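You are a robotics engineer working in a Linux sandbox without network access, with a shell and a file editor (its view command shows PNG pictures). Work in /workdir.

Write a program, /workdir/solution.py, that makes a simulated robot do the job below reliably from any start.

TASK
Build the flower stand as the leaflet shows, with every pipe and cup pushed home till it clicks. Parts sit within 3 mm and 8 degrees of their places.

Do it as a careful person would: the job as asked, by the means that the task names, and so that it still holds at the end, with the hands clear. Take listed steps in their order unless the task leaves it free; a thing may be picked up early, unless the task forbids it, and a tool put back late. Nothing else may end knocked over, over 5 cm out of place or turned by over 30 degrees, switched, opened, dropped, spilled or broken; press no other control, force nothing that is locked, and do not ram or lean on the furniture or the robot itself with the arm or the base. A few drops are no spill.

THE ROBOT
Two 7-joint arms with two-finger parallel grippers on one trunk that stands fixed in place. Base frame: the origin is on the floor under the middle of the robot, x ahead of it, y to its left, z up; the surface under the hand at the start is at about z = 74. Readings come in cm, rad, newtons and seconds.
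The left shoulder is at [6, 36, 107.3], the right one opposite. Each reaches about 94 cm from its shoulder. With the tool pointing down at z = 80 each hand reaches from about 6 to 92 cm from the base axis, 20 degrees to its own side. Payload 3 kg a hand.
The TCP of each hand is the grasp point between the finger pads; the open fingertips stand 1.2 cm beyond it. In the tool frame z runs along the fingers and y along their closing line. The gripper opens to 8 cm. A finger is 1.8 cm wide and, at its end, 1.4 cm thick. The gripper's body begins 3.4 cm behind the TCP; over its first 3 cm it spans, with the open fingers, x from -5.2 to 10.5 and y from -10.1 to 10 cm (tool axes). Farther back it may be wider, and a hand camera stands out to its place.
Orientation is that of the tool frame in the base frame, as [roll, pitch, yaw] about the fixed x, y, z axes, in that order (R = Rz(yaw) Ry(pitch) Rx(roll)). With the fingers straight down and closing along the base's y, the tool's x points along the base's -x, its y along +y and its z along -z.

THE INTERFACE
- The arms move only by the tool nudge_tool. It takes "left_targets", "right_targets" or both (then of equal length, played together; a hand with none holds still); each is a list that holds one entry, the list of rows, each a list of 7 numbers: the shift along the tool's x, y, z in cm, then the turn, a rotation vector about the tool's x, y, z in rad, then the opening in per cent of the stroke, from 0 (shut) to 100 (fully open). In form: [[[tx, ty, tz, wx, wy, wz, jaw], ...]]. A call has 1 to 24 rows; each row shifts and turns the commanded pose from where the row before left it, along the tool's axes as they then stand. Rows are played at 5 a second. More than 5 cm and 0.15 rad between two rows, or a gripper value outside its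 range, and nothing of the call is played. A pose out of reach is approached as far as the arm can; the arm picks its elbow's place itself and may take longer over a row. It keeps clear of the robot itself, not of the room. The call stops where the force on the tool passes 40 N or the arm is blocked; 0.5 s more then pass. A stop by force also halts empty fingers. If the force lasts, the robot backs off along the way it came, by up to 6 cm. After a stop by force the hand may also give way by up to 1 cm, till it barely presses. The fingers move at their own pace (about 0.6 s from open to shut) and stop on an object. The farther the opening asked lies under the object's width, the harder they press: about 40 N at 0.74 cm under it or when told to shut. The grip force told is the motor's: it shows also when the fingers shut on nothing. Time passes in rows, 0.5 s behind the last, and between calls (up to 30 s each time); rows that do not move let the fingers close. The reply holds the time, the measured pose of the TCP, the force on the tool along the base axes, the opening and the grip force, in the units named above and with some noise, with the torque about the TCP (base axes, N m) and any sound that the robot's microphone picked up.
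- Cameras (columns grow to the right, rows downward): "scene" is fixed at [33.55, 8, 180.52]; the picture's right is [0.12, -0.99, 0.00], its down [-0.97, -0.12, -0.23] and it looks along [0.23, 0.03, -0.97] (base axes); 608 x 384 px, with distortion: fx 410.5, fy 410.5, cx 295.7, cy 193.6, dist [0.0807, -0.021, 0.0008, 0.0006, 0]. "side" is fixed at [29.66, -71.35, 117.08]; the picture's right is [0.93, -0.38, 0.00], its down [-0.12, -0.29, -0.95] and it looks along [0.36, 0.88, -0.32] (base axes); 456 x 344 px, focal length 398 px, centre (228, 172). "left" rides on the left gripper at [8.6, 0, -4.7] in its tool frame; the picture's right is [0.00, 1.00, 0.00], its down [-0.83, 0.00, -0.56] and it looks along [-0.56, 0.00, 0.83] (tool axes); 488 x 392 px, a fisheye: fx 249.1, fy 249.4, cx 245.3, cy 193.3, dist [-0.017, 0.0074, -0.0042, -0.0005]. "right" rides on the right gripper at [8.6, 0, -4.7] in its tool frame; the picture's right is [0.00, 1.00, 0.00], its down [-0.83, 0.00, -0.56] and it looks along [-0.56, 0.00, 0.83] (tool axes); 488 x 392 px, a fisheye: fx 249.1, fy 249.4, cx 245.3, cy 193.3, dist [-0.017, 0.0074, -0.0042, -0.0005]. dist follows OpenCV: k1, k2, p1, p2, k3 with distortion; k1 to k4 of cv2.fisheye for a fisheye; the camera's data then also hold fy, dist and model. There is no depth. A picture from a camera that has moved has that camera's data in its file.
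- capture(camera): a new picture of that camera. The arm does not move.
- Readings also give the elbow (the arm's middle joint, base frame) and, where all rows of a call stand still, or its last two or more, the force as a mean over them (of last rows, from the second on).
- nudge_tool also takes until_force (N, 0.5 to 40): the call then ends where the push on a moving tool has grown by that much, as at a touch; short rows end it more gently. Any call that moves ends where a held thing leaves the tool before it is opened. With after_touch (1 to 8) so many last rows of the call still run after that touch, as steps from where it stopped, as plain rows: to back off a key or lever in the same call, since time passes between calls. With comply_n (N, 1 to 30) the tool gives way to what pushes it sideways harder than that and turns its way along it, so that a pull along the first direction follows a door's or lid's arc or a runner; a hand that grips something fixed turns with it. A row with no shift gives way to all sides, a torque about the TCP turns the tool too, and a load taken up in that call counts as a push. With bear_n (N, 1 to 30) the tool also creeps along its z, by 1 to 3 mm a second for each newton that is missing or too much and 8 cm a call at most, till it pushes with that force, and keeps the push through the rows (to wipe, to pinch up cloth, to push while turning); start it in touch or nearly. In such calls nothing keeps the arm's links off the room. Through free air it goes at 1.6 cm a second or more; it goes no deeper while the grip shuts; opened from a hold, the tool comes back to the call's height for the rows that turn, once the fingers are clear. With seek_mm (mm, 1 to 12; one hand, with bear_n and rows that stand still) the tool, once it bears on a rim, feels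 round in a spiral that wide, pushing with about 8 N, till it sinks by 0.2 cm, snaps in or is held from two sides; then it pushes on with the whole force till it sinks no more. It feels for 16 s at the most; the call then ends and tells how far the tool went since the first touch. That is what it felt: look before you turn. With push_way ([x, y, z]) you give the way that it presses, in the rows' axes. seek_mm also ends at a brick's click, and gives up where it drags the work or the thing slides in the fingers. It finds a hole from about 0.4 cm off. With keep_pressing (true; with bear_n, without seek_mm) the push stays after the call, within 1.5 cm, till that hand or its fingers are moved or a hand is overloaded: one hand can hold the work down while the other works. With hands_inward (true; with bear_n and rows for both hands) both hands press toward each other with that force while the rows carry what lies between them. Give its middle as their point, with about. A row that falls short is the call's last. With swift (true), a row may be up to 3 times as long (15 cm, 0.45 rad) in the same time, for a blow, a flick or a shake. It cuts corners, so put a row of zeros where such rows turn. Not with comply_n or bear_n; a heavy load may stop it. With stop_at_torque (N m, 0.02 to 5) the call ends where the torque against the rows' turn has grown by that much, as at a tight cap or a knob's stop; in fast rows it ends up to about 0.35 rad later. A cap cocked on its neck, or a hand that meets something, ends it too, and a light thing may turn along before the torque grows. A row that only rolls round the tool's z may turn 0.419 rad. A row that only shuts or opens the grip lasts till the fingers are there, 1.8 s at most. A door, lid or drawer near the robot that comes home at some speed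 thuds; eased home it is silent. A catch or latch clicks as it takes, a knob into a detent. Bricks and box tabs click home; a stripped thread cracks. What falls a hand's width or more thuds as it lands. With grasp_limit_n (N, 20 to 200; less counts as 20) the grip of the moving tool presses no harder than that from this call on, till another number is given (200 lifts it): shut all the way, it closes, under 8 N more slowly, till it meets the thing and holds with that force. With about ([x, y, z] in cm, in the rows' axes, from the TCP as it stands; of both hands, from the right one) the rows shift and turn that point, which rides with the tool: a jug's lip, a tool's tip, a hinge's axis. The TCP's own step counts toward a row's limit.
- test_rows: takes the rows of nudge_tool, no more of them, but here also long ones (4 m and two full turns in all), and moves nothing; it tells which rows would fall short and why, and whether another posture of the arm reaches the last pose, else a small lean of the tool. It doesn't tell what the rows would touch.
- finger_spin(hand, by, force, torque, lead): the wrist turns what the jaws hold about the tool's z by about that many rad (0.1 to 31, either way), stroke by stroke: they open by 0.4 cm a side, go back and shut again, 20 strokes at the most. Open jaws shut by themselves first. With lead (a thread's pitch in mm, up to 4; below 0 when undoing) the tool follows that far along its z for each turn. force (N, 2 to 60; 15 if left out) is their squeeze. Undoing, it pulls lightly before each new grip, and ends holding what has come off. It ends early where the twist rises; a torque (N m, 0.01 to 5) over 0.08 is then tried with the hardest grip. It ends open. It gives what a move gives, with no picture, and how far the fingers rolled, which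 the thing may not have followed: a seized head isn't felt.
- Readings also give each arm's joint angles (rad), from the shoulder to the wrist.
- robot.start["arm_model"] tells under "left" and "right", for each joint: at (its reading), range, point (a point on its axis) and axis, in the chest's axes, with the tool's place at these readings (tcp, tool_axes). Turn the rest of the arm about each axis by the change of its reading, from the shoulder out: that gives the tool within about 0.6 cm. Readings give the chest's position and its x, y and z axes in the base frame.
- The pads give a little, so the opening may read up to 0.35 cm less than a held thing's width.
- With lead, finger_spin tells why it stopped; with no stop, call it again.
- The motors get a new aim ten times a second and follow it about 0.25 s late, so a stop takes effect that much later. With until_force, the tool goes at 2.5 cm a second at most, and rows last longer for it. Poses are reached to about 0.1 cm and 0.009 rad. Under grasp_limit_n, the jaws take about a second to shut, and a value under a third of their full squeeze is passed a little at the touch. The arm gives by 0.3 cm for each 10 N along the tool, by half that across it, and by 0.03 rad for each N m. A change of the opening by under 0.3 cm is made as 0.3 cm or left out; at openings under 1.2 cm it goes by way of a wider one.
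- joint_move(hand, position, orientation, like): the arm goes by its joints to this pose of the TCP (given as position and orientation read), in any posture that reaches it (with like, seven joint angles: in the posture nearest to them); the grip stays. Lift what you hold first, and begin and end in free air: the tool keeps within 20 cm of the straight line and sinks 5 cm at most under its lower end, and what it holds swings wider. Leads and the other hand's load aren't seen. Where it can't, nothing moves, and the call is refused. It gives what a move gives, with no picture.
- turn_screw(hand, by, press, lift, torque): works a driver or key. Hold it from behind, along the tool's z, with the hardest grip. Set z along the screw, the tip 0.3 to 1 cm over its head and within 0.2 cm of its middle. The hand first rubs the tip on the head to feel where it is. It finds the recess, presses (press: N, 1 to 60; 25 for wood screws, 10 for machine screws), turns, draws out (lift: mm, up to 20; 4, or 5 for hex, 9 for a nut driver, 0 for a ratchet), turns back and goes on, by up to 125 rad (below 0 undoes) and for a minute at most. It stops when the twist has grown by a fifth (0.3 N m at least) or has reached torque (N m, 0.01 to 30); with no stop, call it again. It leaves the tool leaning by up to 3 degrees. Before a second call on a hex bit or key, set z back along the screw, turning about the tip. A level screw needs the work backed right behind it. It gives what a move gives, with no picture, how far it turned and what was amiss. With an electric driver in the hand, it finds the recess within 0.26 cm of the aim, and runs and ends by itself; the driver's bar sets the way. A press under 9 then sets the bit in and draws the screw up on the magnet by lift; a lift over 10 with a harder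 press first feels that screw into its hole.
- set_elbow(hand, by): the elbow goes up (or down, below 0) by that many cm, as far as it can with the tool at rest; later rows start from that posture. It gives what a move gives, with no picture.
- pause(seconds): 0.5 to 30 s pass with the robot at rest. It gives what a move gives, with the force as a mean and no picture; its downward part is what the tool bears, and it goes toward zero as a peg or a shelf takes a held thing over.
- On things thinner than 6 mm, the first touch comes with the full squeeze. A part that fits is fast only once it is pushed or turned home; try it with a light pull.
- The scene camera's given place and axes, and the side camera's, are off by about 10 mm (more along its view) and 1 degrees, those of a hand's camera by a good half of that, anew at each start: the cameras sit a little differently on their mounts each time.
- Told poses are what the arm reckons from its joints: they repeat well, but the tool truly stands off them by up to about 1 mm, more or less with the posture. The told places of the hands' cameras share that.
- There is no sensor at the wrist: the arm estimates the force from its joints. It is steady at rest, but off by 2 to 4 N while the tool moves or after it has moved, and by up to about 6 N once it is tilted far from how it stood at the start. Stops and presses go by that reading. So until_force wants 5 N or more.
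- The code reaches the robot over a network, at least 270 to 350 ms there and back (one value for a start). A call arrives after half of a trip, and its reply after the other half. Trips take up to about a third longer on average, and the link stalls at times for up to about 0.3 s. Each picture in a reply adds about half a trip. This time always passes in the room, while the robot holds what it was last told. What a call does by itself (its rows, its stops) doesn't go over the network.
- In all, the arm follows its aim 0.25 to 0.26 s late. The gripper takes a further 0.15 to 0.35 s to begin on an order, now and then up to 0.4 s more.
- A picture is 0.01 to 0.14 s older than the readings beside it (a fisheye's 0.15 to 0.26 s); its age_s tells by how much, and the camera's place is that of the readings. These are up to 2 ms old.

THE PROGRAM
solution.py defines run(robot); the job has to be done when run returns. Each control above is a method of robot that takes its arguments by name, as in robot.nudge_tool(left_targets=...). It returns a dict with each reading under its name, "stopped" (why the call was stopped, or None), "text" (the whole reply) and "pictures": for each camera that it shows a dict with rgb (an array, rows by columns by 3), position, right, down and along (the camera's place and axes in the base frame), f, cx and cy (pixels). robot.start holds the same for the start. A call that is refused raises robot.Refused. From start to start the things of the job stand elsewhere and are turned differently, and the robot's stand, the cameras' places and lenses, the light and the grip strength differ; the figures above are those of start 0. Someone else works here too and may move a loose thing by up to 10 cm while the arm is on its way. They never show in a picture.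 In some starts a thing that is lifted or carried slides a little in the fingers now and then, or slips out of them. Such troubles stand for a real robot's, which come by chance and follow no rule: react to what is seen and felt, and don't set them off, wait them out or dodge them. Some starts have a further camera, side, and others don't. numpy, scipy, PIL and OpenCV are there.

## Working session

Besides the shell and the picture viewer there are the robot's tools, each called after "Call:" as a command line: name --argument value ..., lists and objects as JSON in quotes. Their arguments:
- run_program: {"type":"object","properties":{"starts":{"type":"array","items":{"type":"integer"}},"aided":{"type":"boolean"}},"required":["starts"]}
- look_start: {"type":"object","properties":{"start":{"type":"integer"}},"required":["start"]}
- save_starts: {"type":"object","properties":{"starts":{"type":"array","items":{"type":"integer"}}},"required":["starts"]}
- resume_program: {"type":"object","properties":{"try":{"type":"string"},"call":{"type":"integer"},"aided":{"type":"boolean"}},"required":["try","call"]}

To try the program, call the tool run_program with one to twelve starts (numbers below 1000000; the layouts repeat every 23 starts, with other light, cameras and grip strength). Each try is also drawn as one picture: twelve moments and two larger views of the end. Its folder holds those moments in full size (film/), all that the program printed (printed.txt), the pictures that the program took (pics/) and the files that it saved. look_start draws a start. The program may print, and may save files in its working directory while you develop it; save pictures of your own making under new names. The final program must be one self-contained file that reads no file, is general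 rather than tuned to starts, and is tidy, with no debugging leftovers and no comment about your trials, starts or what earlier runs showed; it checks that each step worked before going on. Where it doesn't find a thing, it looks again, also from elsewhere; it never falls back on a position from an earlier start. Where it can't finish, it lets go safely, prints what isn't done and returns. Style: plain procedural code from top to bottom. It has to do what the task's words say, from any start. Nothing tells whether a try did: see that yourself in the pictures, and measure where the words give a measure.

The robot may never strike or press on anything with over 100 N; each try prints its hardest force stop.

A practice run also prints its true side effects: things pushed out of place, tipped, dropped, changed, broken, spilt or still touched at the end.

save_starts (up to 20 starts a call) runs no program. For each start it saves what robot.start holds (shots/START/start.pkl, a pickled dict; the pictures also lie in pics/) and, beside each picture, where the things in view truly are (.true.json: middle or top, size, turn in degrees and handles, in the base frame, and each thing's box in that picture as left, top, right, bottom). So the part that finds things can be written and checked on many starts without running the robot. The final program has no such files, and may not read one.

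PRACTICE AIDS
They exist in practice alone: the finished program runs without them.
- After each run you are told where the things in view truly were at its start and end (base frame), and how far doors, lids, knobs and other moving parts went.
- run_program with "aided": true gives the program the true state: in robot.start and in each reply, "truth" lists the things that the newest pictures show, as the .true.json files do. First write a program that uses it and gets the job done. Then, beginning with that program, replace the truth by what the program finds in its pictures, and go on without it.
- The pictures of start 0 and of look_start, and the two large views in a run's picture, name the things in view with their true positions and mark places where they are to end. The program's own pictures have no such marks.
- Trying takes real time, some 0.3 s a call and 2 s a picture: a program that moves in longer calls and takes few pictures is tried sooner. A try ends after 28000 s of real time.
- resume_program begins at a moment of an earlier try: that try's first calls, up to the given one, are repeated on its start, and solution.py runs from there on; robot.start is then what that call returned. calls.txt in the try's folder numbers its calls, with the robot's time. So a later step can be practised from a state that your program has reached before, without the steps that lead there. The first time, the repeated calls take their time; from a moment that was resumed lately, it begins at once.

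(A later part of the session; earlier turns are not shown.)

```bash
cd /workdir/dev; cat p3_arm.py p4_see.py
```

```text
# ---------------------------------------------------------------- arm kinematics

ARMS = {}


def read_arms(start):
    chest = frame(np.array(start["chest axes"]).T, start["chest position"])
    for hand, model in start["arm_model"].items():
        axes = unit(np.array(model["axis"]) @ chest[:3, :3].T)
        tool = Rotation.from_matrix(chest[:3, :3] @ np.array(model["tool_axes"]).T).as_matrix()
        ARMS[hand] = dict(at=np.array(model["at"]), range=np.array(model["range"]), axes=axes,
                          cross=np.array([np.cross(np.eye(3), a) for a in axes]),
                          points=carry(chest, model["point"]), tool=frame(tool, carry(chest, model["tcp"])))


def tool_pose(readings, hand):
    return frame(Rotation.from_euler("xyz", readings[hand + "_orientation"]).as_matrix(), readings[hand + "_position"])


def corners(*sections):
    """The corners of a block whose sections are given as (z, x from, x to, y from, y to)."""
    return np.array([(x, y, s[0]) for s in sections for x in s[1:3] for y in s[3:5]], float)


def gripper_blocks(width):
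    """The gripper as convex blocks in the tool frame."""
    finger = [corners((1.22, -0.88, 0.88, 0, 1.42), (-0.5, -0.9, 0.9, 0, 1.65)),
              corners((-0.5, -0.9, 0.9, 0.3, 1.65), (-2.0, -1.05, 1.05, 0.6, 2.62), (-3.4, -1.05, 1.05, 0, 2.62))]
    body = [corners((-3.4, -1.9, 1.9, y, y + 3.4), (-7, -2.7, 2.7, y, y + 3.4)) for y in np.arange(-10.2, 10, 3.4)]
    return [(block + Y * width / 2) * [1, side, 1] for side in (1, -1) for block in finger] + body


def forward(hand, q):
    """For rows of joint angles: the tool's poses, a point on each joint's axis, and the axes."""
    arm = ARMS[hand]
    R, t = np.tile(np.eye(3), (len(q), 1, 1)), np.zeros((len(q), 3))
    points, axes = [], []
    for i, K in enumerate(arm["cross"]):
        points.append(R @ arm["points"][i] + t)
        axes.append(R @ arm["axes"][i])
        d = (q[:, i] - arm["at"][i])[:, None, None]
        R = R @ (np.eye(3) + np.sin(d) * K + (1 - np.cos(d)) * (K @ K))
        t = points[-1] - R @ arm["points"][i]
    T = np.tile(np.eye(4), (len(q), 1, 1))
    T[:, :3, :3], T[:, :3, 3] = R, t
    return T @ arm["tool"], np.stack(points, 1), np.stack(axes, 1)


def joint_room(hand, q):
    low, high = ARMS[hand]["range"].T
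    return np.minimum(q - low, high - q).min(-1)


def solve_joints(hand, goals, seed=None):
    """Joint angles for many tool poses, and which of the poses they reach. With a seed the posture stays near it."""
    arm = ARMS[hand]
    low, high = arm["range"].T
    if seed is None:
        q = np.tile([0, 0.6, 0, 1.5, 0, 0.9, 0], (len(goals), 1)).astype(float)
        out = goals[:, :3, 3] - 15 * goals[:, :3, 2] - arm["points"][0]
        q[:, 0] = np.arctan2(out[:, 1], out[:, 0]) * arm["axes"][0, 2]
        T, _, axes = forward(hand, q)
        rest = Rotation.from_matrix(T[:, :3, :3].transpose(0, 2, 1) @ goals[:, :3, :3]).as_quat()
        q[:, 6] = 2 * np.arctan2(rest[:, 2], rest[:, 3]) * np.sign((axes[:, 6] * T[:, :3, 2]).sum(1))
    else:
        q = np.array(np.broadcast_to(seed, (len(goals), 7)), float)
    rounds = 30 if seed is None else 12
    for n in range(rounds + 1):
        if seed is None and n < 15:
            middle = (low[6] + high[6]) / 2
            q[:, 6] = (q[:, 6] - middle + math.pi) % (2 * math.pi) - math.pi + middle
        T, points, axes = forward(hand, q)
        miss = np.hstack([goals[:, :3, 3] - T[:, :3, 3],
                          20 * Rotation.from_matrix(goals[:, :3, :3] @ T[:, :3, :3].transpose(0, 2, 1), ).as_rotvec()])
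        if n == rounds:
            return q, (np.linalg.norm(miss, axis=1) < 0.1) & (joint_room(hand, q) > 0.03)
        J = np.concatenate([np.cross(axes, T[:, None, :3, 3] - points), 20 * axes], 2).transpose(0, 2, 1)
        wish = np.maximum(low + 0.45 - q, 0) - np.maximum(q - high + 0.45, 0)
        if seed is None:
            wish -= q * [0, 0, 0.25, 0, 0.1, 0, 0]
        wish *= 0.6 * (n < rounds - 4)
        miss -= (J @ wish[:, :, None])[:, :, 0]
        step = wish + (J.transpose(0, 2, 1) @ np.linalg.solve(J @ J.transpose(0, 2, 1) + 0.5 * np.eye(6), miss[:, :, None]))[:, :, 0]
        q += step / np.maximum(1, np.abs(step).max(1, keepdims=True) / 0.4)
        q[:, :6] = np.clip(q[:, :6], low[:6], high[:6])
        q[:, 3] = np.maximum(q[:, 3], 0.52)


# ---------------------------------------------------------------- pictures, and fitting shapes to their edges

NOMINAL_MOUNT = frame(np.column_stack([Y, (-0.828, 0, -0.561), (-0.561, 0, 0.828)]), (8.6, 0, -4.72))
MOUNTS = {hand: NOMINAL_MOUNT.copy() for hand in HANDS}
POSES = {}
HELD = {}
ROLLED = [frame(p=r * way) for r in (0.9, 2.0) for way in around(r, 1)]
SLID = [frame(turn(Y, pitch), (x, 0, z)) for pitch in (0, 12, -12, 25, -25) for x, z in ((0, 0), (0.7, 0), (-0.7, 0), (0, 0.7), (0, -0.7))][1:]


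def pose_in(view, name):
    """POSES holds a thing's pose in the base frame, or in the tool frame while a hand holds it."""
    return view["tools"][HELD[name]] @ POSES[name] if name in HELD else POSES[name]


def camera_of(view):
    return view["tools"][view["hand"]] @ MOUNTS[view["hand"]]


def project(view, points):
    local, lens = carry(inverse(camera_of(view)), points), view["lens"]
    r = np.hypot(local[..., 0], local[..., 1]) + 1e-9
    t = np.minimum(np.arctan2(r, local[..., 2]), 1.5)
    k, tt = lens["dist"], t * t
    s = t * (1 + tt * (k[0] + tt * (k[1] + tt * (k[2] + tt * k[3])))) / r
    return np.stack([lens["cx"] + lens["f"] * s * local[..., 0], lens["cy"] + lens["fy"] * s * local[..., 1]], -1).astype(np.float32)


def sample(image, pixels, how=cv2.INTER_LINEAR):
    return cv2.remap(image, np.atleast_2d(pixels[..., 0]), np.atleast_2d(pixels[..., 1]), how).reshape(pixels.shape[:-1] + image.shape[2:])


def free_range(view):
    """For each pixel, how far the camera sees before a gripper or the rim of the lens is in the way."""
    rows, columns = np.indices(view["image"].shape[:2])
    inside = (np.hypot(columns - view["lens"]["cx"], rows - view["lens"]["cy"]) < 236) & (rows > 3) & (rows < rows.max() - 3)
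    free, eye = np.where(inside, 1e3, 0).astype(np.float32), camera_of(view)[:3, 3]
    for hand in HANDS:
        for corners in gripper_blocks(view["widths"][hand]):
            corners = carry(view["tools"][hand], corners)
            if angle(corners.mean(0) - eye, camera_of(view)[:3, 2]) < 80:
                patch = cv2.fillConvexPoly(np.zeros(free.shape, np.uint8), cv2.convexHull(np.int32(project(view, corners))), 1)
                free[patch > 0] = np.minimum(free[patch > 0], np.linalg.norm(corners - eye, axis=1).min())
    return cv2.erode(free, np.ones((7, 7)))


def outline(shape, eye):
    """Points and outward normals of the edges that a shape shows to an eye, in the shape's own frame."""
    centre, axis, r, rise, spread = np.split(shape["flanks"], [3, 6, 7, 8], axis=1)
    height = ((eye - centre) * axis).sum(1, keepdims=True)
    aside = eye - centre - height * axis
    cos = (spread * r - rise * height) / (spread * np.linalg.norm(aside, axis=1, keepdims=True) + 1e-9)
    seen, points, normals = np.abs(cos[:, 0]) < 1, [], []
    for sign in (1, -1):
        out = cos * unit(aside) + sign * np.sqrt(np.maximum(1 - cos ** 2, 0)) * np.cross(axis, unit(aside))
        points.append((centre + r * out)[seen])
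        normals.append((rise * axis + spread * out)[seen])
    spot, along, face, other, always = np.split(shape["creases"], [3, 6, 9, 12], axis=1)
    shown = [((eye - spot) * n).sum(1) > 0 for n in (face, other)]
    seen = np.where(always[:, 0] > 0, shown[0], shown[0] != shown[1])
    across = unit(np.cross(along, eye - spot))
    across *= np.where((across * np.where(always > 0, other, face + other)).sum(1, keepdims=True) < 0, -1, 1)
    return np.vstack(points + [spot[seen]]), np.vstack(normals + [across[seen]])


def hidden(shape, points, eye):
    if "half" in shape:
        ends = (np.array([-1, 1])[:, None, None] * (shape["half"] - 0.15) - points) / (eye - points + 1e-9)
        return np.maximum(ends.min(0).max(1), 0) < ends.max(0).min(1)
    ray, middle = unit(eye - points), shape["low"] + VOXEL / 2 * np.array(shape["solid"].shape)
    radius, nearest = np.linalg.norm(middle - shape["low"]), ((middle - points) * ray).sum(1)
    hit = np.linalg.norm(points + np.maximum(nearest, 0)[:, None] * ray - middle, axis=1) < radius
    steps = np.maximum(nearest[hit, None] - radius, 0) + np.arange(0, 2 * radius, 0.15)
    cells = np.int32((points[hit, None] + steps[..., None] * ray[hit, None] - shape["low"]) / VOXEL + 0.5)
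    hit[hit] = shape["solid"].ravel()[np.ravel_multi_index(np.moveaxis(cells, -1, 0), shape["solid"].shape, mode="clip")].any(1)
    return hit


def visible_edges(view, name, screens=POSES):
    eye, T = camera_of(view)[:3, 3], pose_in(view, name)
    points, normals = outline(shape_of(name), carry(inverse(T), eye))
    if name.startswith("fingers"):
        seen = np.full(len(points), HELD[name] == view["hand"])
    else:
        placed = carry(T, points)
        seen = sample(view["free"], project(view, placed), cv2.INTER_NEAREST) > np.linalg.norm(placed - eye, axis=1)
        for other in screens:
            if seen.any() and not other.startswith("fingers"):
                back = inverse(pose_in(view, other))
                seen[seen] = ~hidden(shape_of(other), carry(back, placed[seen]), carry(back, eye))
    return points[seen], normals[seen]


def find_edges(view, points, normals, reach):
    """How many pixels out along its normal each edge lies in the picture, how clear it is, and a pixel's size there."""
    pixel = np.linalg.norm(points - camera_of(view)[:3, 3], axis=1) / view["lens"]["f"]
    offsets = np.arange(-reach - 1.5, reach + 1.6, 0.5)
    start = project(view, points)
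    way = project(view, points + normals * pixel[:, None]) - start
    profile = sample(view["image"], np.float32(start[:, None] + offsets[:, None] * way[:, None]), cv2.INTER_CUBIC)
    slope = np.linalg.norm(profile[:, 4:] - profile[:, :-4], axis=2) / view["grain"]
    before, here, after, offsets = slope[:, :-2], slope[:, 1:-1], slope[:, 2:], offsets[3:-3]
    worth = np.sqrt(here) * (here >= before) * (here >= after) * np.exp(-0.7 * (offsets / reach) ** 2)
    best = np.arange(len(points)), worth.argmax(1)
    shift = 0.25 * (before - after)[best] / np.minimum((before - 2 * here + after)[best], -1e-6)
    clear = (worth[best] > 0) * here[best] ** 2 / (here[best] ** 2 + 9)
    return offsets[best[1]] + np.clip(shift, -0.25, 0.25), clear, pixel


def fit(bodies, views, reaches, calibrate=False):
    """Moves rigid bodies, each given as (names, spread of shift in cm and turn in degrees), onto the pictures' edges."""
    spreads = [spread for _, spread in bodies] + [[1, 1, 1, 1.5, 1.5, 1.5] if calibrate else [1e-4] * 6] * len(HANDS)
    prior = (np.array(spreads) * ([1] * 3 + [math.pi / 180] * 3)).ravel() ** -2.0
    moved, edges = np.zeros(len(prior)), {}
    for n, reach in enumerate(reaches):
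        information, pull = np.diag(prior), -prior * moved
        pivots = [carry(POSES[names[0]], middle_of(names[0])) for names, _ in bodies]
        for v, view in enumerate(views):
            camera = camera_of(view)
            for b, (names, _) in enumerate(bodies):
                if n % 4 == 0:
                    edges.update({(v, name): visible_edges(view, name) for name in names})
                local = np.vstack([carry(POSES[name], edges[v, name][0]) for name in names])
                across = np.vstack([edges[v, name][1] @ POSES[name][:3, :3].T for name in names])
                if len(local) == 0:
                    continue
                parent = view["tools"][HELD[names[0]]] if names[0] in HELD else np.eye(4)
                points, normals = carry(parent, local), across @ parent[:3, :3].T
                miss, clear, pixel = find_edges(view, points, normals, reach)
                weight = clear / (1 + (miss / (0.35 * reach)) ** 2) / (1.5 * pixel) ** 2
                J = np.hstack([across, np.cross(local - pivots[b], across), -normals @ camera[:3, :3],
                               -np.cross(points - camera[:3, 3], normals) @ camera[:3, :3]])
                slots = np.r_[6 * b + np.arange(6), 6 * (len(bodies) + HANDS.index(view["hand"])) + np.arange(6)]
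                information[np.ix_(slots, slots)] += J.T @ (J * weight[:, None])
                pull[slots] += J.T @ (weight * miss * pixel)
        step = np.linalg.solve(information, pull)
        moved += step
        step = step.reshape(-1, 6)
        for (names, _), pivot, change in zip(bodies, pivots, step):
            for name in names:
                POSES[name] = frame(p=pivot) @ twist(change) @ frame(p=-pivot) @ POSES[name]
        for hand, change in zip(HANDS, step[len(bodies):]):
            MOUNTS[hand] = MOUNTS[hand] @ twist(change)


def support(names, views):
    """How well the pictures bear out a body's outline (0 to 1), also in its weakest direction, and how much of it they show."""
    rows = [np.zeros((0, 4))]
    for view in views:
        for name in names:
            T = pose_in(view, name)
            points, normals = visible_edges(view, name)
            if len(points):
                normals = normals @ T[:3, :3].T
                miss, clear, pixel = find_edges(view, carry(T, points), normals, 2)
                rows.append(np.column_stack([normals, clear * np.exp(-0.5 * (miss / np.maximum(1, 0.07 / pixel)) ** 2)]))
    normals, good = np.split(np.vstack(rows), [3], axis=1)
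    if len(good) < 20:
        return 0.0, len(good)
    weights = np.maximum(normals @ around(1, 0.4).T, 0) ** 4
    weakest = (((good * weights).sum(0) + 2 * good.mean()) / (weights.sum(0) + 2)).min()
    return math.sqrt(good.mean() * weakest), len(good)


def track(names, views, spread, nudges=()):
    """Fits a body from where it is believed to be and, while the pictures bear that out poorly, from nearby poses too."""
    believed, best, best_share = {name: POSES[name] for name in names}, None, -1
    for nudge in [np.eye(4), *nudges]:
        POSES.update({name: nudge @ believed[name] for name in names})
        fit([(names, spread)], views, [10, 8, 6, 4, 3, 3, 2, 2])
        share = support(names, views)[0]
        if share > best_share + 0.06:
            best, best_share = {name: POSES[name] for name in names}, share
        if best_share > (0.88 if len(names) == 1 else 0.6):
            break
    POSES.update(best)
    return best_share


def make_view(hand, picture, readings):
    image = cv2.GaussianBlur(picture["rgb"].astype(np.float32), (0, 0), 0.6)
    grain = np.median(np.linalg.norm(image[40:250, 82:412] - image[40:250, 80:410], axis=2))
    view = dict(hand=hand, lens=picture, image=image, grain=max(grain, 2.0),
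                tools={h: tool_pose(readings, h) for h in HANDS}, widths={h: readings[h + "_gripper_width"] for h in HANDS})
    view["free"] = free_range(view)
    return view
```

```bash
cd /workdir/dev; cat p5_find.py p7_move.py
```

```text
# ---------------------------------------------------------------- finding things

COLOURS = ["wood", "white", "grey", "dark", "green"]
CASTS = {}
CELL, LAYER, LAYERS = 0.3, 0.6, 18
TABLE = 74.0
BARE = {}
DOUBTED = []


def seat_camera(hand, views):
    """Finds how the camera sits on its mount, roughly, from where it sees the open fingers."""
    views = [view for view in views if view["hand"] == hand]
    shade = cv2.GaussianBlur(np.mean([np.log(view["image"].mean(2) + 20) for view in views], 0), (0, 0), 1.5)
    slope = np.dstack([cv2.Sobel(shade, cv2.CV_32F, 1, 0), cv2.Sobel(shade, cv2.CV_32F, 0, 1)])
    view = dict(views[0], tools={hand: np.eye(4)})
    points, normals = (column[::3] for column in outline(SHAPES["fingers"], MOUNTS[hand][:3, 3]))
    way = unit(project(view, points + 0.05 * normals) - project(view, points))
    shifts = np.indices((33, 25, 33)).reshape(3, -1).T * 0.14 - [2.24, 1.68, 2.24]
    scores = [np.tanh(np.abs((sample(slope, project(view, points - part[:, None])) * way).sum(2))).sum(1)
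              for part in np.array_split(shifts, 8)]
    MOUNTS[hand] = shifted(MOUNTS[hand], shifts[np.argmax(np.concatenate(scores))])


def ramp(value, zero, one):
    return np.clip((value - zero) / (one - zero), 0, 1)


def warmth_of(image):
    return (image[..., 0] - image[..., 2]) / (image.mean(2) + 10)


def colours_of(view):
    """How much each pixel looks like each of COLOURS, whatever the light."""
    if "colours" not in view:
        image = view["image"]
        shade = image.mean(2)
        wood = ramp(warmth_of(image) - CASTS[view["hand"]], 0.15, 0.35)
        green = ramp((image[..., 1] - np.maximum(image[..., 0], image[..., 2])) / (shade + 10), 0.08, 0.25)
        light = cv2.medianBlur(np.uint8(shade / (1.25 - 0.25 * wood))[::4, ::4].copy(), 25)
        shade = shade / (cv2.resize(light, shade.shape[::-1]) + 1.0)
        plain = (1 - wood) * (1 - green)
        view["colours"] = np.float32([wood, plain * ramp(shade, 0.7, 1.15), plain * ramp(shade, 0.25, 0.5) * ramp(shade, 1.3, 0.9),
                                      (1 - green) * ramp(shade, 0.8, 0.55), green])
    return view["colours"]


def colour_match(names, views):
    votes = []
    for view, name in itertools.product(views, names):
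        for colour, core in shape_of(name)["core"].items():
            pixels = project(view, carry(pose_in(view, name), core[::len(core) // 40 + 1]))
            votes += list(sample(colours_of(view)[COLOURS.index(colour)], pixels)[sample(view["free"], pixels, cv2.INTER_NEAREST) > 100])
    return np.mean(votes) if votes else 0.0


def edge_layers(views, low, high, layers=LAYERS):
    """Level slices through the space over the table, holding the edge directions and colours on which the views agree."""
    size = np.int32((np.array(high) - low) / CELL / 4) + 1
    grid = (np.moveaxis(np.indices(size), 0, -1) * 4 + 1.5) * CELL + low
    total = np.zeros((layers, 8, *(4 * size)), np.float32)
    for view in views:
        eye, image = camera_of(view)[:3, 3], cv2.GaussianBlur(view["image"], (0, 0), 0.7)
        for layer, sums in enumerate(total):
            points = np.dstack([grid, np.full(size, TABLE + 0.2 + layer * LAYER)])
            pixels = cv2.resize(project(view, points), None, fx=4, fy=4)
            sight = np.linalg.norm(points - eye, axis=2)
            weight = cv2.resize(np.float32(ramp((eye[2] - points[..., 2]) / sight, 0.5, 0.8) * 35 / sight), None, fx=4, fy=4)
            weight *= sample(view["free"], pixels, cv2.INTER_NEAREST) > 100
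            flat = sample(image, pixels)
            dx, dy = (cv2.Sobel(flat, cv2.CV_32F, *order, scale=0.25 / view["grain"]) for order in ((0, 1), (1, 0)))
            xx, yy, xy = (cv2.transform(a * b, np.ones((1, 3))) for a, b in ((dx, dx), (dy, dy), (dx, dy)))
            sums[:2] += np.array([xx - yy, 2 * xy]) * (weight / (0.6 * (xx + yy) + 0.6 * cv2.GaussianBlur(xx + yy, (0, 0), 2) + 16))
            sums[2:7] += np.array([sample(plane, pixels) for plane in colours_of(view)]) * weight
            sums[7] += weight
    total[:, :7] /= total[:, 7:] + 0.15
    return dict(low=np.array(low), layers=total[:, :7])


def guesses(names, inner, rest, period, space, floors):
    """The poses, best first, at which a body in one resting pose matches the slices, on floors given by their heights over the table."""
    layers, found, edges, cores = space["layers"], [], [], []
    for name, T in zip(names, rest @ inner):
        shape, eye = shape_of(name), carry(inverse(T), [0.01, 0, 60])
        points, normals = outline(shape, eye)
        normals = normals @ T[:3, :3].T
        edges.append(table_of(carry(T, points) + 0.05 * normals, normals)[~hidden(shape, points, eye)])
        cores += [table_of(carry(T, core[::len(core) // 12 + 1]), [2 + COLOURS.index(c)]) for c, core in shape["core"].items()]
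    edges, cores = (rows[rows[:, 2] < LAYER * len(layers) - max(floors) - 0.3] for rows in (np.vstack(edges), np.vstack(cores)))
    lengthwise = np.abs(edges[:, 3]) > np.abs(edges[:, 4])
    groups = [group[np.linspace(0, len(group) - 1, 22).astype(int)] for group in (edges[lengthwise], edges[~lengthwise])]
    for floor in floors:
        best, best_yaw = np.zeros((2, *layers.shape[2:]), np.float32)
        for yaw in np.arange(0, period, min(10, 45 / np.hypot(edges[:, 0], edges[:, 1]).max())):
            R, sums, terms = turn(Z, yaw), np.zeros((3, *best.shape), np.float32), [(2, p, int(p[3]), 1 / len(cores)) for p in cores]
            for which, group in enumerate(groups):
                for point, twice in zip(group, 2 * (np.arctan2(group[:, 4], group[:, 3]) + math.radians(yaw))):
                    terms += [(which, point, 0, math.cos(twice) / len(group)), (which, point, 1, math.sin(twice) / len(group))]
            for which, point, channel, weight in terms:
                x, y, z = (round(v) for v in (R @ point[:3] + Z * (floor - 0.2)) / [CELL, CELL, LAYER])
                into = sums[which, max(-x, 0):best.shape[0] - max(x, 0), max(-y, 0):best.shape[1] - max(y, 0)]
                cv2.scaleAdd(layers[max(z, 0), channel, max(x, 0):, max(y, 0):][:into.shape[0], :into.shape[1]], weight, into, into)
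            score = np.sqrt(np.maximum(sums[0], 0) * np.maximum(sums[1], 0)) * (0.1 + sums[2])
            best_yaw[score > best] = yaw
            best = np.maximum(best, score)
        for x, y in np.argwhere((best == cv2.dilate(best, np.ones((7, 7)))) & (best > 0.2 * best.max())):
            spot = [*(space["low"] + CELL * np.array([x, y])), TABLE + floor]
            found.append((best[x, y], frame(turn(Z, best_yaw[x, y]), spot) @ rest))
    return sorted(found, key=lambda guess: -guess[0])


def slab_gap(points, slabs=FIXTURES, holes=False):
    """How far points are from the table and the slabs on it; below zero inside them."""
    gap = points[..., 2] - TABLE
    for name in slabs:
        if name in POSES:
            local = carry(inverse(POSES[name]), points)
            out = np.concatenate([np.abs(local[..., :2]), local[..., 2:]], -1) - SHAPES[name]["half"]
            distance = np.linalg.norm(np.maximum(out, 0), axis=-1) + np.minimum(out.max(-1), 0)
            for x, y, r in SHAPES[name]["holes"] if holes else []:
                distance[np.linalg.norm(local[..., :2] - [x, y], axis=-1) < r + 0.5] = np.inf
            gap = np.minimum(gap, distance)
    return gap


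def skin_of(names):
    return np.vstack([carry(POSES[name], shape_of(name)["skin"]) for name in names])


def floor_gap(names):
    return slab_gap(skin_of(names), [name for name in FIXTURES if name not in names + ["rest"]], True).min()


def overlaps(names):
    own, others = ([carry(POSES[name], core[::9]) for name in group for core in shape_of(name)["core"].values()]
                   for group in (names, [name for name in PARTS if name in POSES and name not in names]))
    return names[0] in PARTS and bool(others) and (cKDTree(np.vstack(others)).query(np.vstack(own), distance_upper_bound=0.7)[0] < 0.7).mean() > 0.05


def worth_of(names, views):
    """How believable it is that a body lies at its pose: by its outline, its colour, and by resting in plain sight."""
    share, length = support(names, views)
    whole = sum(len(visible_edges(view, name, names)[0]) for view in views for name in names)
    gap, middle = floor_gap(names), carry(POSES[names[0]], middle_of(names[0]))
    doubts = sum(kind == kind_of(names[0]) and math.dist(spot, middle) < 2.5 for kind, spot in DOUBTED)
    return (share * (0.5 + 0.5 * colour_match(names, views)) * ramp(length / (whole + 1), 0.1, 0.6) * ramp(length, 20, 100)
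            * ramp(gap, -1.0, -0.4) * (0.7 + 0.3 * ramp(gap, 0.9, 0.3)) * (not overlaps(names)) * 0.8 ** doubts)


def best_views(names, views, count=5):
    """The views that show a body most, and from nearest."""
    marks = skin_of(names)[::40]
    sizes = np.array([(sample(view["free"], project(view, marks), cv2.INTER_NEAREST) > 100).mean()
                      / np.linalg.norm(marks.mean(0) - camera_of(view)[:3, 3]) for view in views])
    return [views[i] for i in np.argsort(-sizes)[:count] if sizes[i] > 0]


def locate(names, views, space, floors=(0.2, 0.9, 2.5), tries=10):
    """Searches the slices for a rigid body and leaves it at its most believable pose. Tells how believable that is."""
    inner = np.array([inverse(POSES[names[0]]) @ POSES[name] for name in names] if len(names) > 1 else [np.eye(4)])
    single, rests, best, best_worth = names[0] in PARTS and len(names) == 1, RESTS[kind_of(names[0])], np.eye(4), 0
    spread = [1, 1, 0.4, 8, 8, 15] if single else [1, 1, 0.2, 0.2, 0.2, 5]
    for lean, roll, period in rests:
        tried, period = [], period if len(names) == 1 else 360
        for _, pose in guesses(names, inner, resting(names[0], lean, roll), period, space, floors)[:150]:
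            POSES.update(zip(names, pose @ inner))
            marks = skin_of(names)[::40]
            if any(np.abs(marks - other).max() < 0.9 for other in tried) or abs(floor_gap(names)) > 1.1 or overlaps(names):
                continue
            tried.append(marks)
            near = best_views(names, views)
            fit([(names, spread)], near, [5, 4, 3, 3, 2, 2, 2, 2] if single else [8, 6, 5, 4, 3, 2])
            worth = worth_of(names, near)
            TRACE.append((names[0], worth, 0, 0, POSES[names[0]]))  # DEV
            if worth > best_worth:
                best, best_worth = POSES[names[0]], worth
            if len(tried) > tries / len(rests):
                break
    POSES.update(zip(names, best @ inner))
    return best_worth


def calibrate(views, names, reaches):
    """Fits the cameras' mounts together with the open fingers and the things named."""
    fingers = {"fingers %d" % (i + 1): hand for i, hand in enumerate(HANDS)}
    HELD.update(fingers)
    POSES.update({name: np.eye(4) for name in fingers})
    fit([([name], [1e-4] * 6) for name in fingers]
        + [([name], [1, 1, 1, 0.1, 0.1, 3] if name in FIXTURES else [1, 1, 1, 8, 8, 8]) for name in names], views, reaches, True)
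    for name in fingers:
        del HELD[name], POSES[name]
    for view in views:
        view["free"] = free_range(view)


def find_board(views):
    for hand in HANDS:
        seat_camera(hand, views)
    calibrate(views, [], [4, 3, 2, 2])
    for hand in HANDS:
        CASTS[hand] = min(np.percentile(warmth_of(v["image"])[v["free"] > 100], 25) for v in views if v["hand"] == hand)
    found = locate(["board"], views, edge_layers(views, (20, -75), (115, 75), 3), [0.0], 3) > 0.03
    if POSES["board"][0, 0] < 0:
        POSES["board"] = POSES["board"] @ frame(turn(Z, 180))
    return found


def stereo_points(views):
    """Points in the room at which features of two views meet."""
    features, points = [], [np.zeros((0, 3))]
    for view in views:
        lens = view["lens"]
        spots, looks = cv2.SIFT_create(contrastThreshold=0.02).detectAndCompute(lens["rgb"], np.uint8(view["free"] > 100))
        if len(spots) > 10:
            K = np.array([[lens["f"], 0, lens["cx"]], [0, lens["fy"], lens["cy"]], [0, 0, 1]])
            flat = cv2.fisheye.undistortPoints(np.float64([[spot.pt] for spot in spots]), K, np.float64(lens["dist"]))[:, 0]
            features.append((camera_of(view)[:3, 3], unit(table_of(flat, [1])) @ camera_of(view)[:3, :3].T, looks))
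    for (a, rays_a, looks_a), (b, rays_b, looks_b) in itertools.combinations(features, 2):
        pairs = [(m.queryIdx, m.trainIdx) for m, rival in cv2.BFMatcher().knnMatch(looks_a, looks_b, 2) if m.distance < 0.75 * rival.distance]
        if pairs and 8 < math.dist(a, b) < 45:
            u, w = rays_a[np.array(pairs)[:, 0]], rays_b[np.array(pairs)[:, 1]]
            across, sine = unit(np.cross(u, w)), np.linalg.norm(np.cross(u, w), axis=1) + 1e-9
            depth = (np.cross(b - a, w) * across).sum(1) / sine
            points.append((a + depth[:, None] * u)[(np.abs(across @ (b - a)) < 0.3) & (depth > 10) & (depth < 80) & (sine > 0.14)])
    return np.vstack(points)


def find_leaflet(views):
    """Finds the leaflet as the steep plane that holds most features, so that the arms can keep off it."""
    points = stereo_points(views)
    points, sheet = points[slab_gap(points) > 2.5], []
    for a, b, c in RANDOM.choice(points, (500, 3)) if len(points) else []:
        normal = unit(np.cross(b - a, c - a))
        inliers = points[np.abs((points - a) @ normal) < 0.5]
        if 0.2 < abs(normal[2]) < 0.85 and len(inliers) > len(sheet):
            sheet = inliers
    if len(sheet) > 30:
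        middle = sheet.mean(0)
        normal = np.linalg.svd(sheet - middle, full_matrices=False)[2][2]
        normal *= np.sign(normal[2])
        side = unit(np.cross(normal, Z))
        up = np.cross(side, normal)
        middle += side * np.percentile((sheet - middle) @ side, [1.5, 98.5]).mean() + up * (17 - (middle[2] - TABLE) / up[2])
        POSES["leaflet"] = frame(np.column_stack([up, side, normal]), middle - 0.4 * normal)


def find_bare_table(views):
    """Maps, for the table beside the board, how far each spot is from any edge, mark or thing."""
    low = POSES["board"][:2, 3] - [35, 75]
    grid = np.dstack([np.moveaxis(np.indices((140, 300)), 0, -1) * 0.5 + low, np.full((140, 300), TABLE)])
    rough, seen = np.zeros((2, *grid.shape[:2]))
    for view in views:
        pixels = project(view, grid)
        weight = (sample(view["free"], pixels, cv2.INTER_NEAREST) > 100) * ramp(unit(camera_of(view)[:3, 3] - grid)[..., 2], 0.5, 0.8)
        flat = np.log(sample(cv2.GaussianBlur(view["image"], (0, 0), 0.8), pixels) + 25)
        rough += weight * np.linalg.norm(np.dstack([cv2.Sobel(flat, -1, 1, 0), cv2.Sobel(flat, -1, 0, 1)]), axis=2) / 8
        seen += weight
    beside = slab_gap(grid + 0.01 * Z - Z * TABLE + Z * POSES["board"][2, 3], ["board"]) > 0
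    smooth = np.uint8((rough < 0.035 * seen) & (seen > 0.7) & beside)
    labels = cv2.connectedComponents(smooth, connectivity=4)[1]
    touching = np.unique(labels[(cv2.dilate(np.uint8(~beside), np.ones((11, 11))) > 0) & (smooth > 0)])
    BARE.update(low=low, room=0.5 * cv2.distanceTransform(np.uint8(np.isin(labels, touching)), cv2.DIST_L2, 5))


def find_rest(views):
    """The notched rest is mostly hidden; it lies across under the legs."""
    under = np.median([carry(POSES[leg], 2.5 * Z) for leg in LEGS if leg in POSES], 0)
    POSES["rest"] = frame(POSES["board"][:3, :3], [*under[:2], TABLE + 1.65])
    fit([(["rest"], [1, 1, 0.1, 0.1, 0.1, 2])], views, [6, 5, 4, 3, 2])


# ---------------------------------------------------------------- moving the arms

JAWS = {hand: 8.0 for hand in HANDS}


def require(condition, trouble):
    if not condition:
        raise RuntimeError(trouble)


def take_readings(reply):
    STATE.update(reply)
    STATE["clicks"] += sum("heard" in line and ("snap" in line or "click" in line) for line in reply["text"].splitlines())


def rows_through(hand, poses, step, swing):
    """Rows that lead the tool through the poses at an even pace, none longer than step (cm) or swing (rad)."""
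    poses = [tool(hand), *poses]
    moves = [(b[:3, 3] - a[:3, 3], rotvec(a[:3, :3].T @ b[:3, :3])) for a, b in zip(poses, poses[1:])]
    marks = np.cumsum([0] + [max(np.linalg.norm(shift) / step, np.linalg.norm(spin) / swing, 1e-6) for shift, spin in moves])
    rows, last = [], poses[0]
    for share in np.interp(np.linspace(0, marks[-1], math.ceil(marks[-1]) + 1)[1:], marks, np.arange(len(marks))):
        i = min(int(share), len(moves) - 1)
        pose = shifted(poses[i] @ twist(np.r_[0, 0, 0, moves[i][1] * (share - i)]), moves[i][0] * (share - i))
        change, last = inverse(last) @ pose, pose
        rows.append([*change[:3, 3].tolist(), *rotvec(change[:3, :3]).tolist(), JAWS[hand] / 0.08])
    return rows


def play(robot, hand, rows, until_force=None):
    """Plays rows. Tells whether they ended early at the force asked; any other stop is a trouble."""
    for i in range(0, len(rows), 24):
        options = {"until_force": until_force} if until_force else {}
        take_readings(robot.nudge_tool(**{hand + "_targets": [rows[i:i + 24]]}, **options))
        if STATE["stopped"]:
            require(until_force and "as was asked" in STATE["stopped"], "the %s arm %s" % (hand, STATE["stopped"]))
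            return True
    return False


def still(hand):
    return [[0.0] * 6 + [JAWS[hand] / 0.08]]


def move(robot, hand, goal, step=1.5, until_force=None):
    return play(robot, hand, rows_through(hand, [goal], step, 0.06) + still(hand), until_force)


def set_jaws(robot, hand, opening):
    JAWS[hand] = min(float(opening), 8.0)
    play(robot, hand, still(hand) * 2)


def in_reach(robot, hand, poses):
    coarse = max(1.0, len(rows_through(hand, poses, 6, 0.2)) / 23)
    return "fall short" not in robot.test_rows(**{hand + "_targets": [rows_through(hand, poses, 6 * coarse, 0.2 * coarse)]})["text"]


def arrived(hand, goal):
    change = inverse(tool(hand)) @ goal
    return np.linalg.norm(change[:3, 3]) < 1.5 and np.linalg.norm(rotvec(change[:3, :3])) < 0.08


def travel(robot, hand, goal):
    """Takes the tool to the goal by a way that keeps the arm and its load clear of everything known."""
    q_goal, reached = solve_joints(hand, goal[None])
    require(reached[0], "a pose is out of the %s arm's reach" % hand)
    width = max(STATE[hand + "_gripper_width"], JAWS[hand])
    for poses in itertools.islice(find_way(hand, goal, q_goal[0], width), 12):
        if in_reach(robot, hand, poses):
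            play(robot, hand, rows_through(hand, poses, 3.5, 0.13) + still(hand))
            require(arrived(hand, goal), "the %s arm fell short" % hand)
            return
    require(False, "the %s arm has no clear way" % hand)


def down(yaw, pitch=0):
    return turn(Z, yaw) @ np.diag([-1.0, 1.0, -1.0]) @ turn(Y, pitch)


def park(robot, hand):
    """Takes an empty hand out of the other's way, to its own side."""
    side = np.sign(ARMS[hand]["points"][0, 1])
    goal = frame(down(20 * side), [42, 56 * side, 104])
    if not load_of(hand) and not arrived(hand, goal):
        travel(robot, hand, goal)


def look(robot, hand):
    return make_view(hand, robot.capture(camera=hand)["pictures"][hand], STATE)


def look_at(robot, hand, target, distance):
    """A view of a spot from about above it, from the nearest pose that is free."""
    out = target - ARMS[hand]["points"][0]
    azimuth, poses, costs = math.degrees(math.atan2(out[1], out[0])), [], []
    for yaw, pitch, back, farther in itertools.product((0, -35, 35), (14, 4, -6, -16), (0, 6, 12, 20), (0, 7, 14)):
        R = down(0.7 * azimuth + yaw, pitch)
        eye = target - back * unit(out * [1, 1, 0]) - (distance + farther) * R @ MOUNTS[hand][:3, 2]
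        poses.append(frame(R, eye - R @ MOUNTS[hand][:3, 3]))
        costs.append(abs(yaw) / 70 + (14 - pitch) / 30 + back / 8 + farther / 8)
    costs = costs + pose_costs(hand, np.array(poses), 8.0, obstacles(arm=other(hand)), least=4)[0]
    require(np.isfinite(costs.min()), "the %s hand finds no place to look from" % hand)
    JAWS[hand] = 8.0
    travel(robot, hand, poses[costs.argmin()])
    return look(robot, hand)
```

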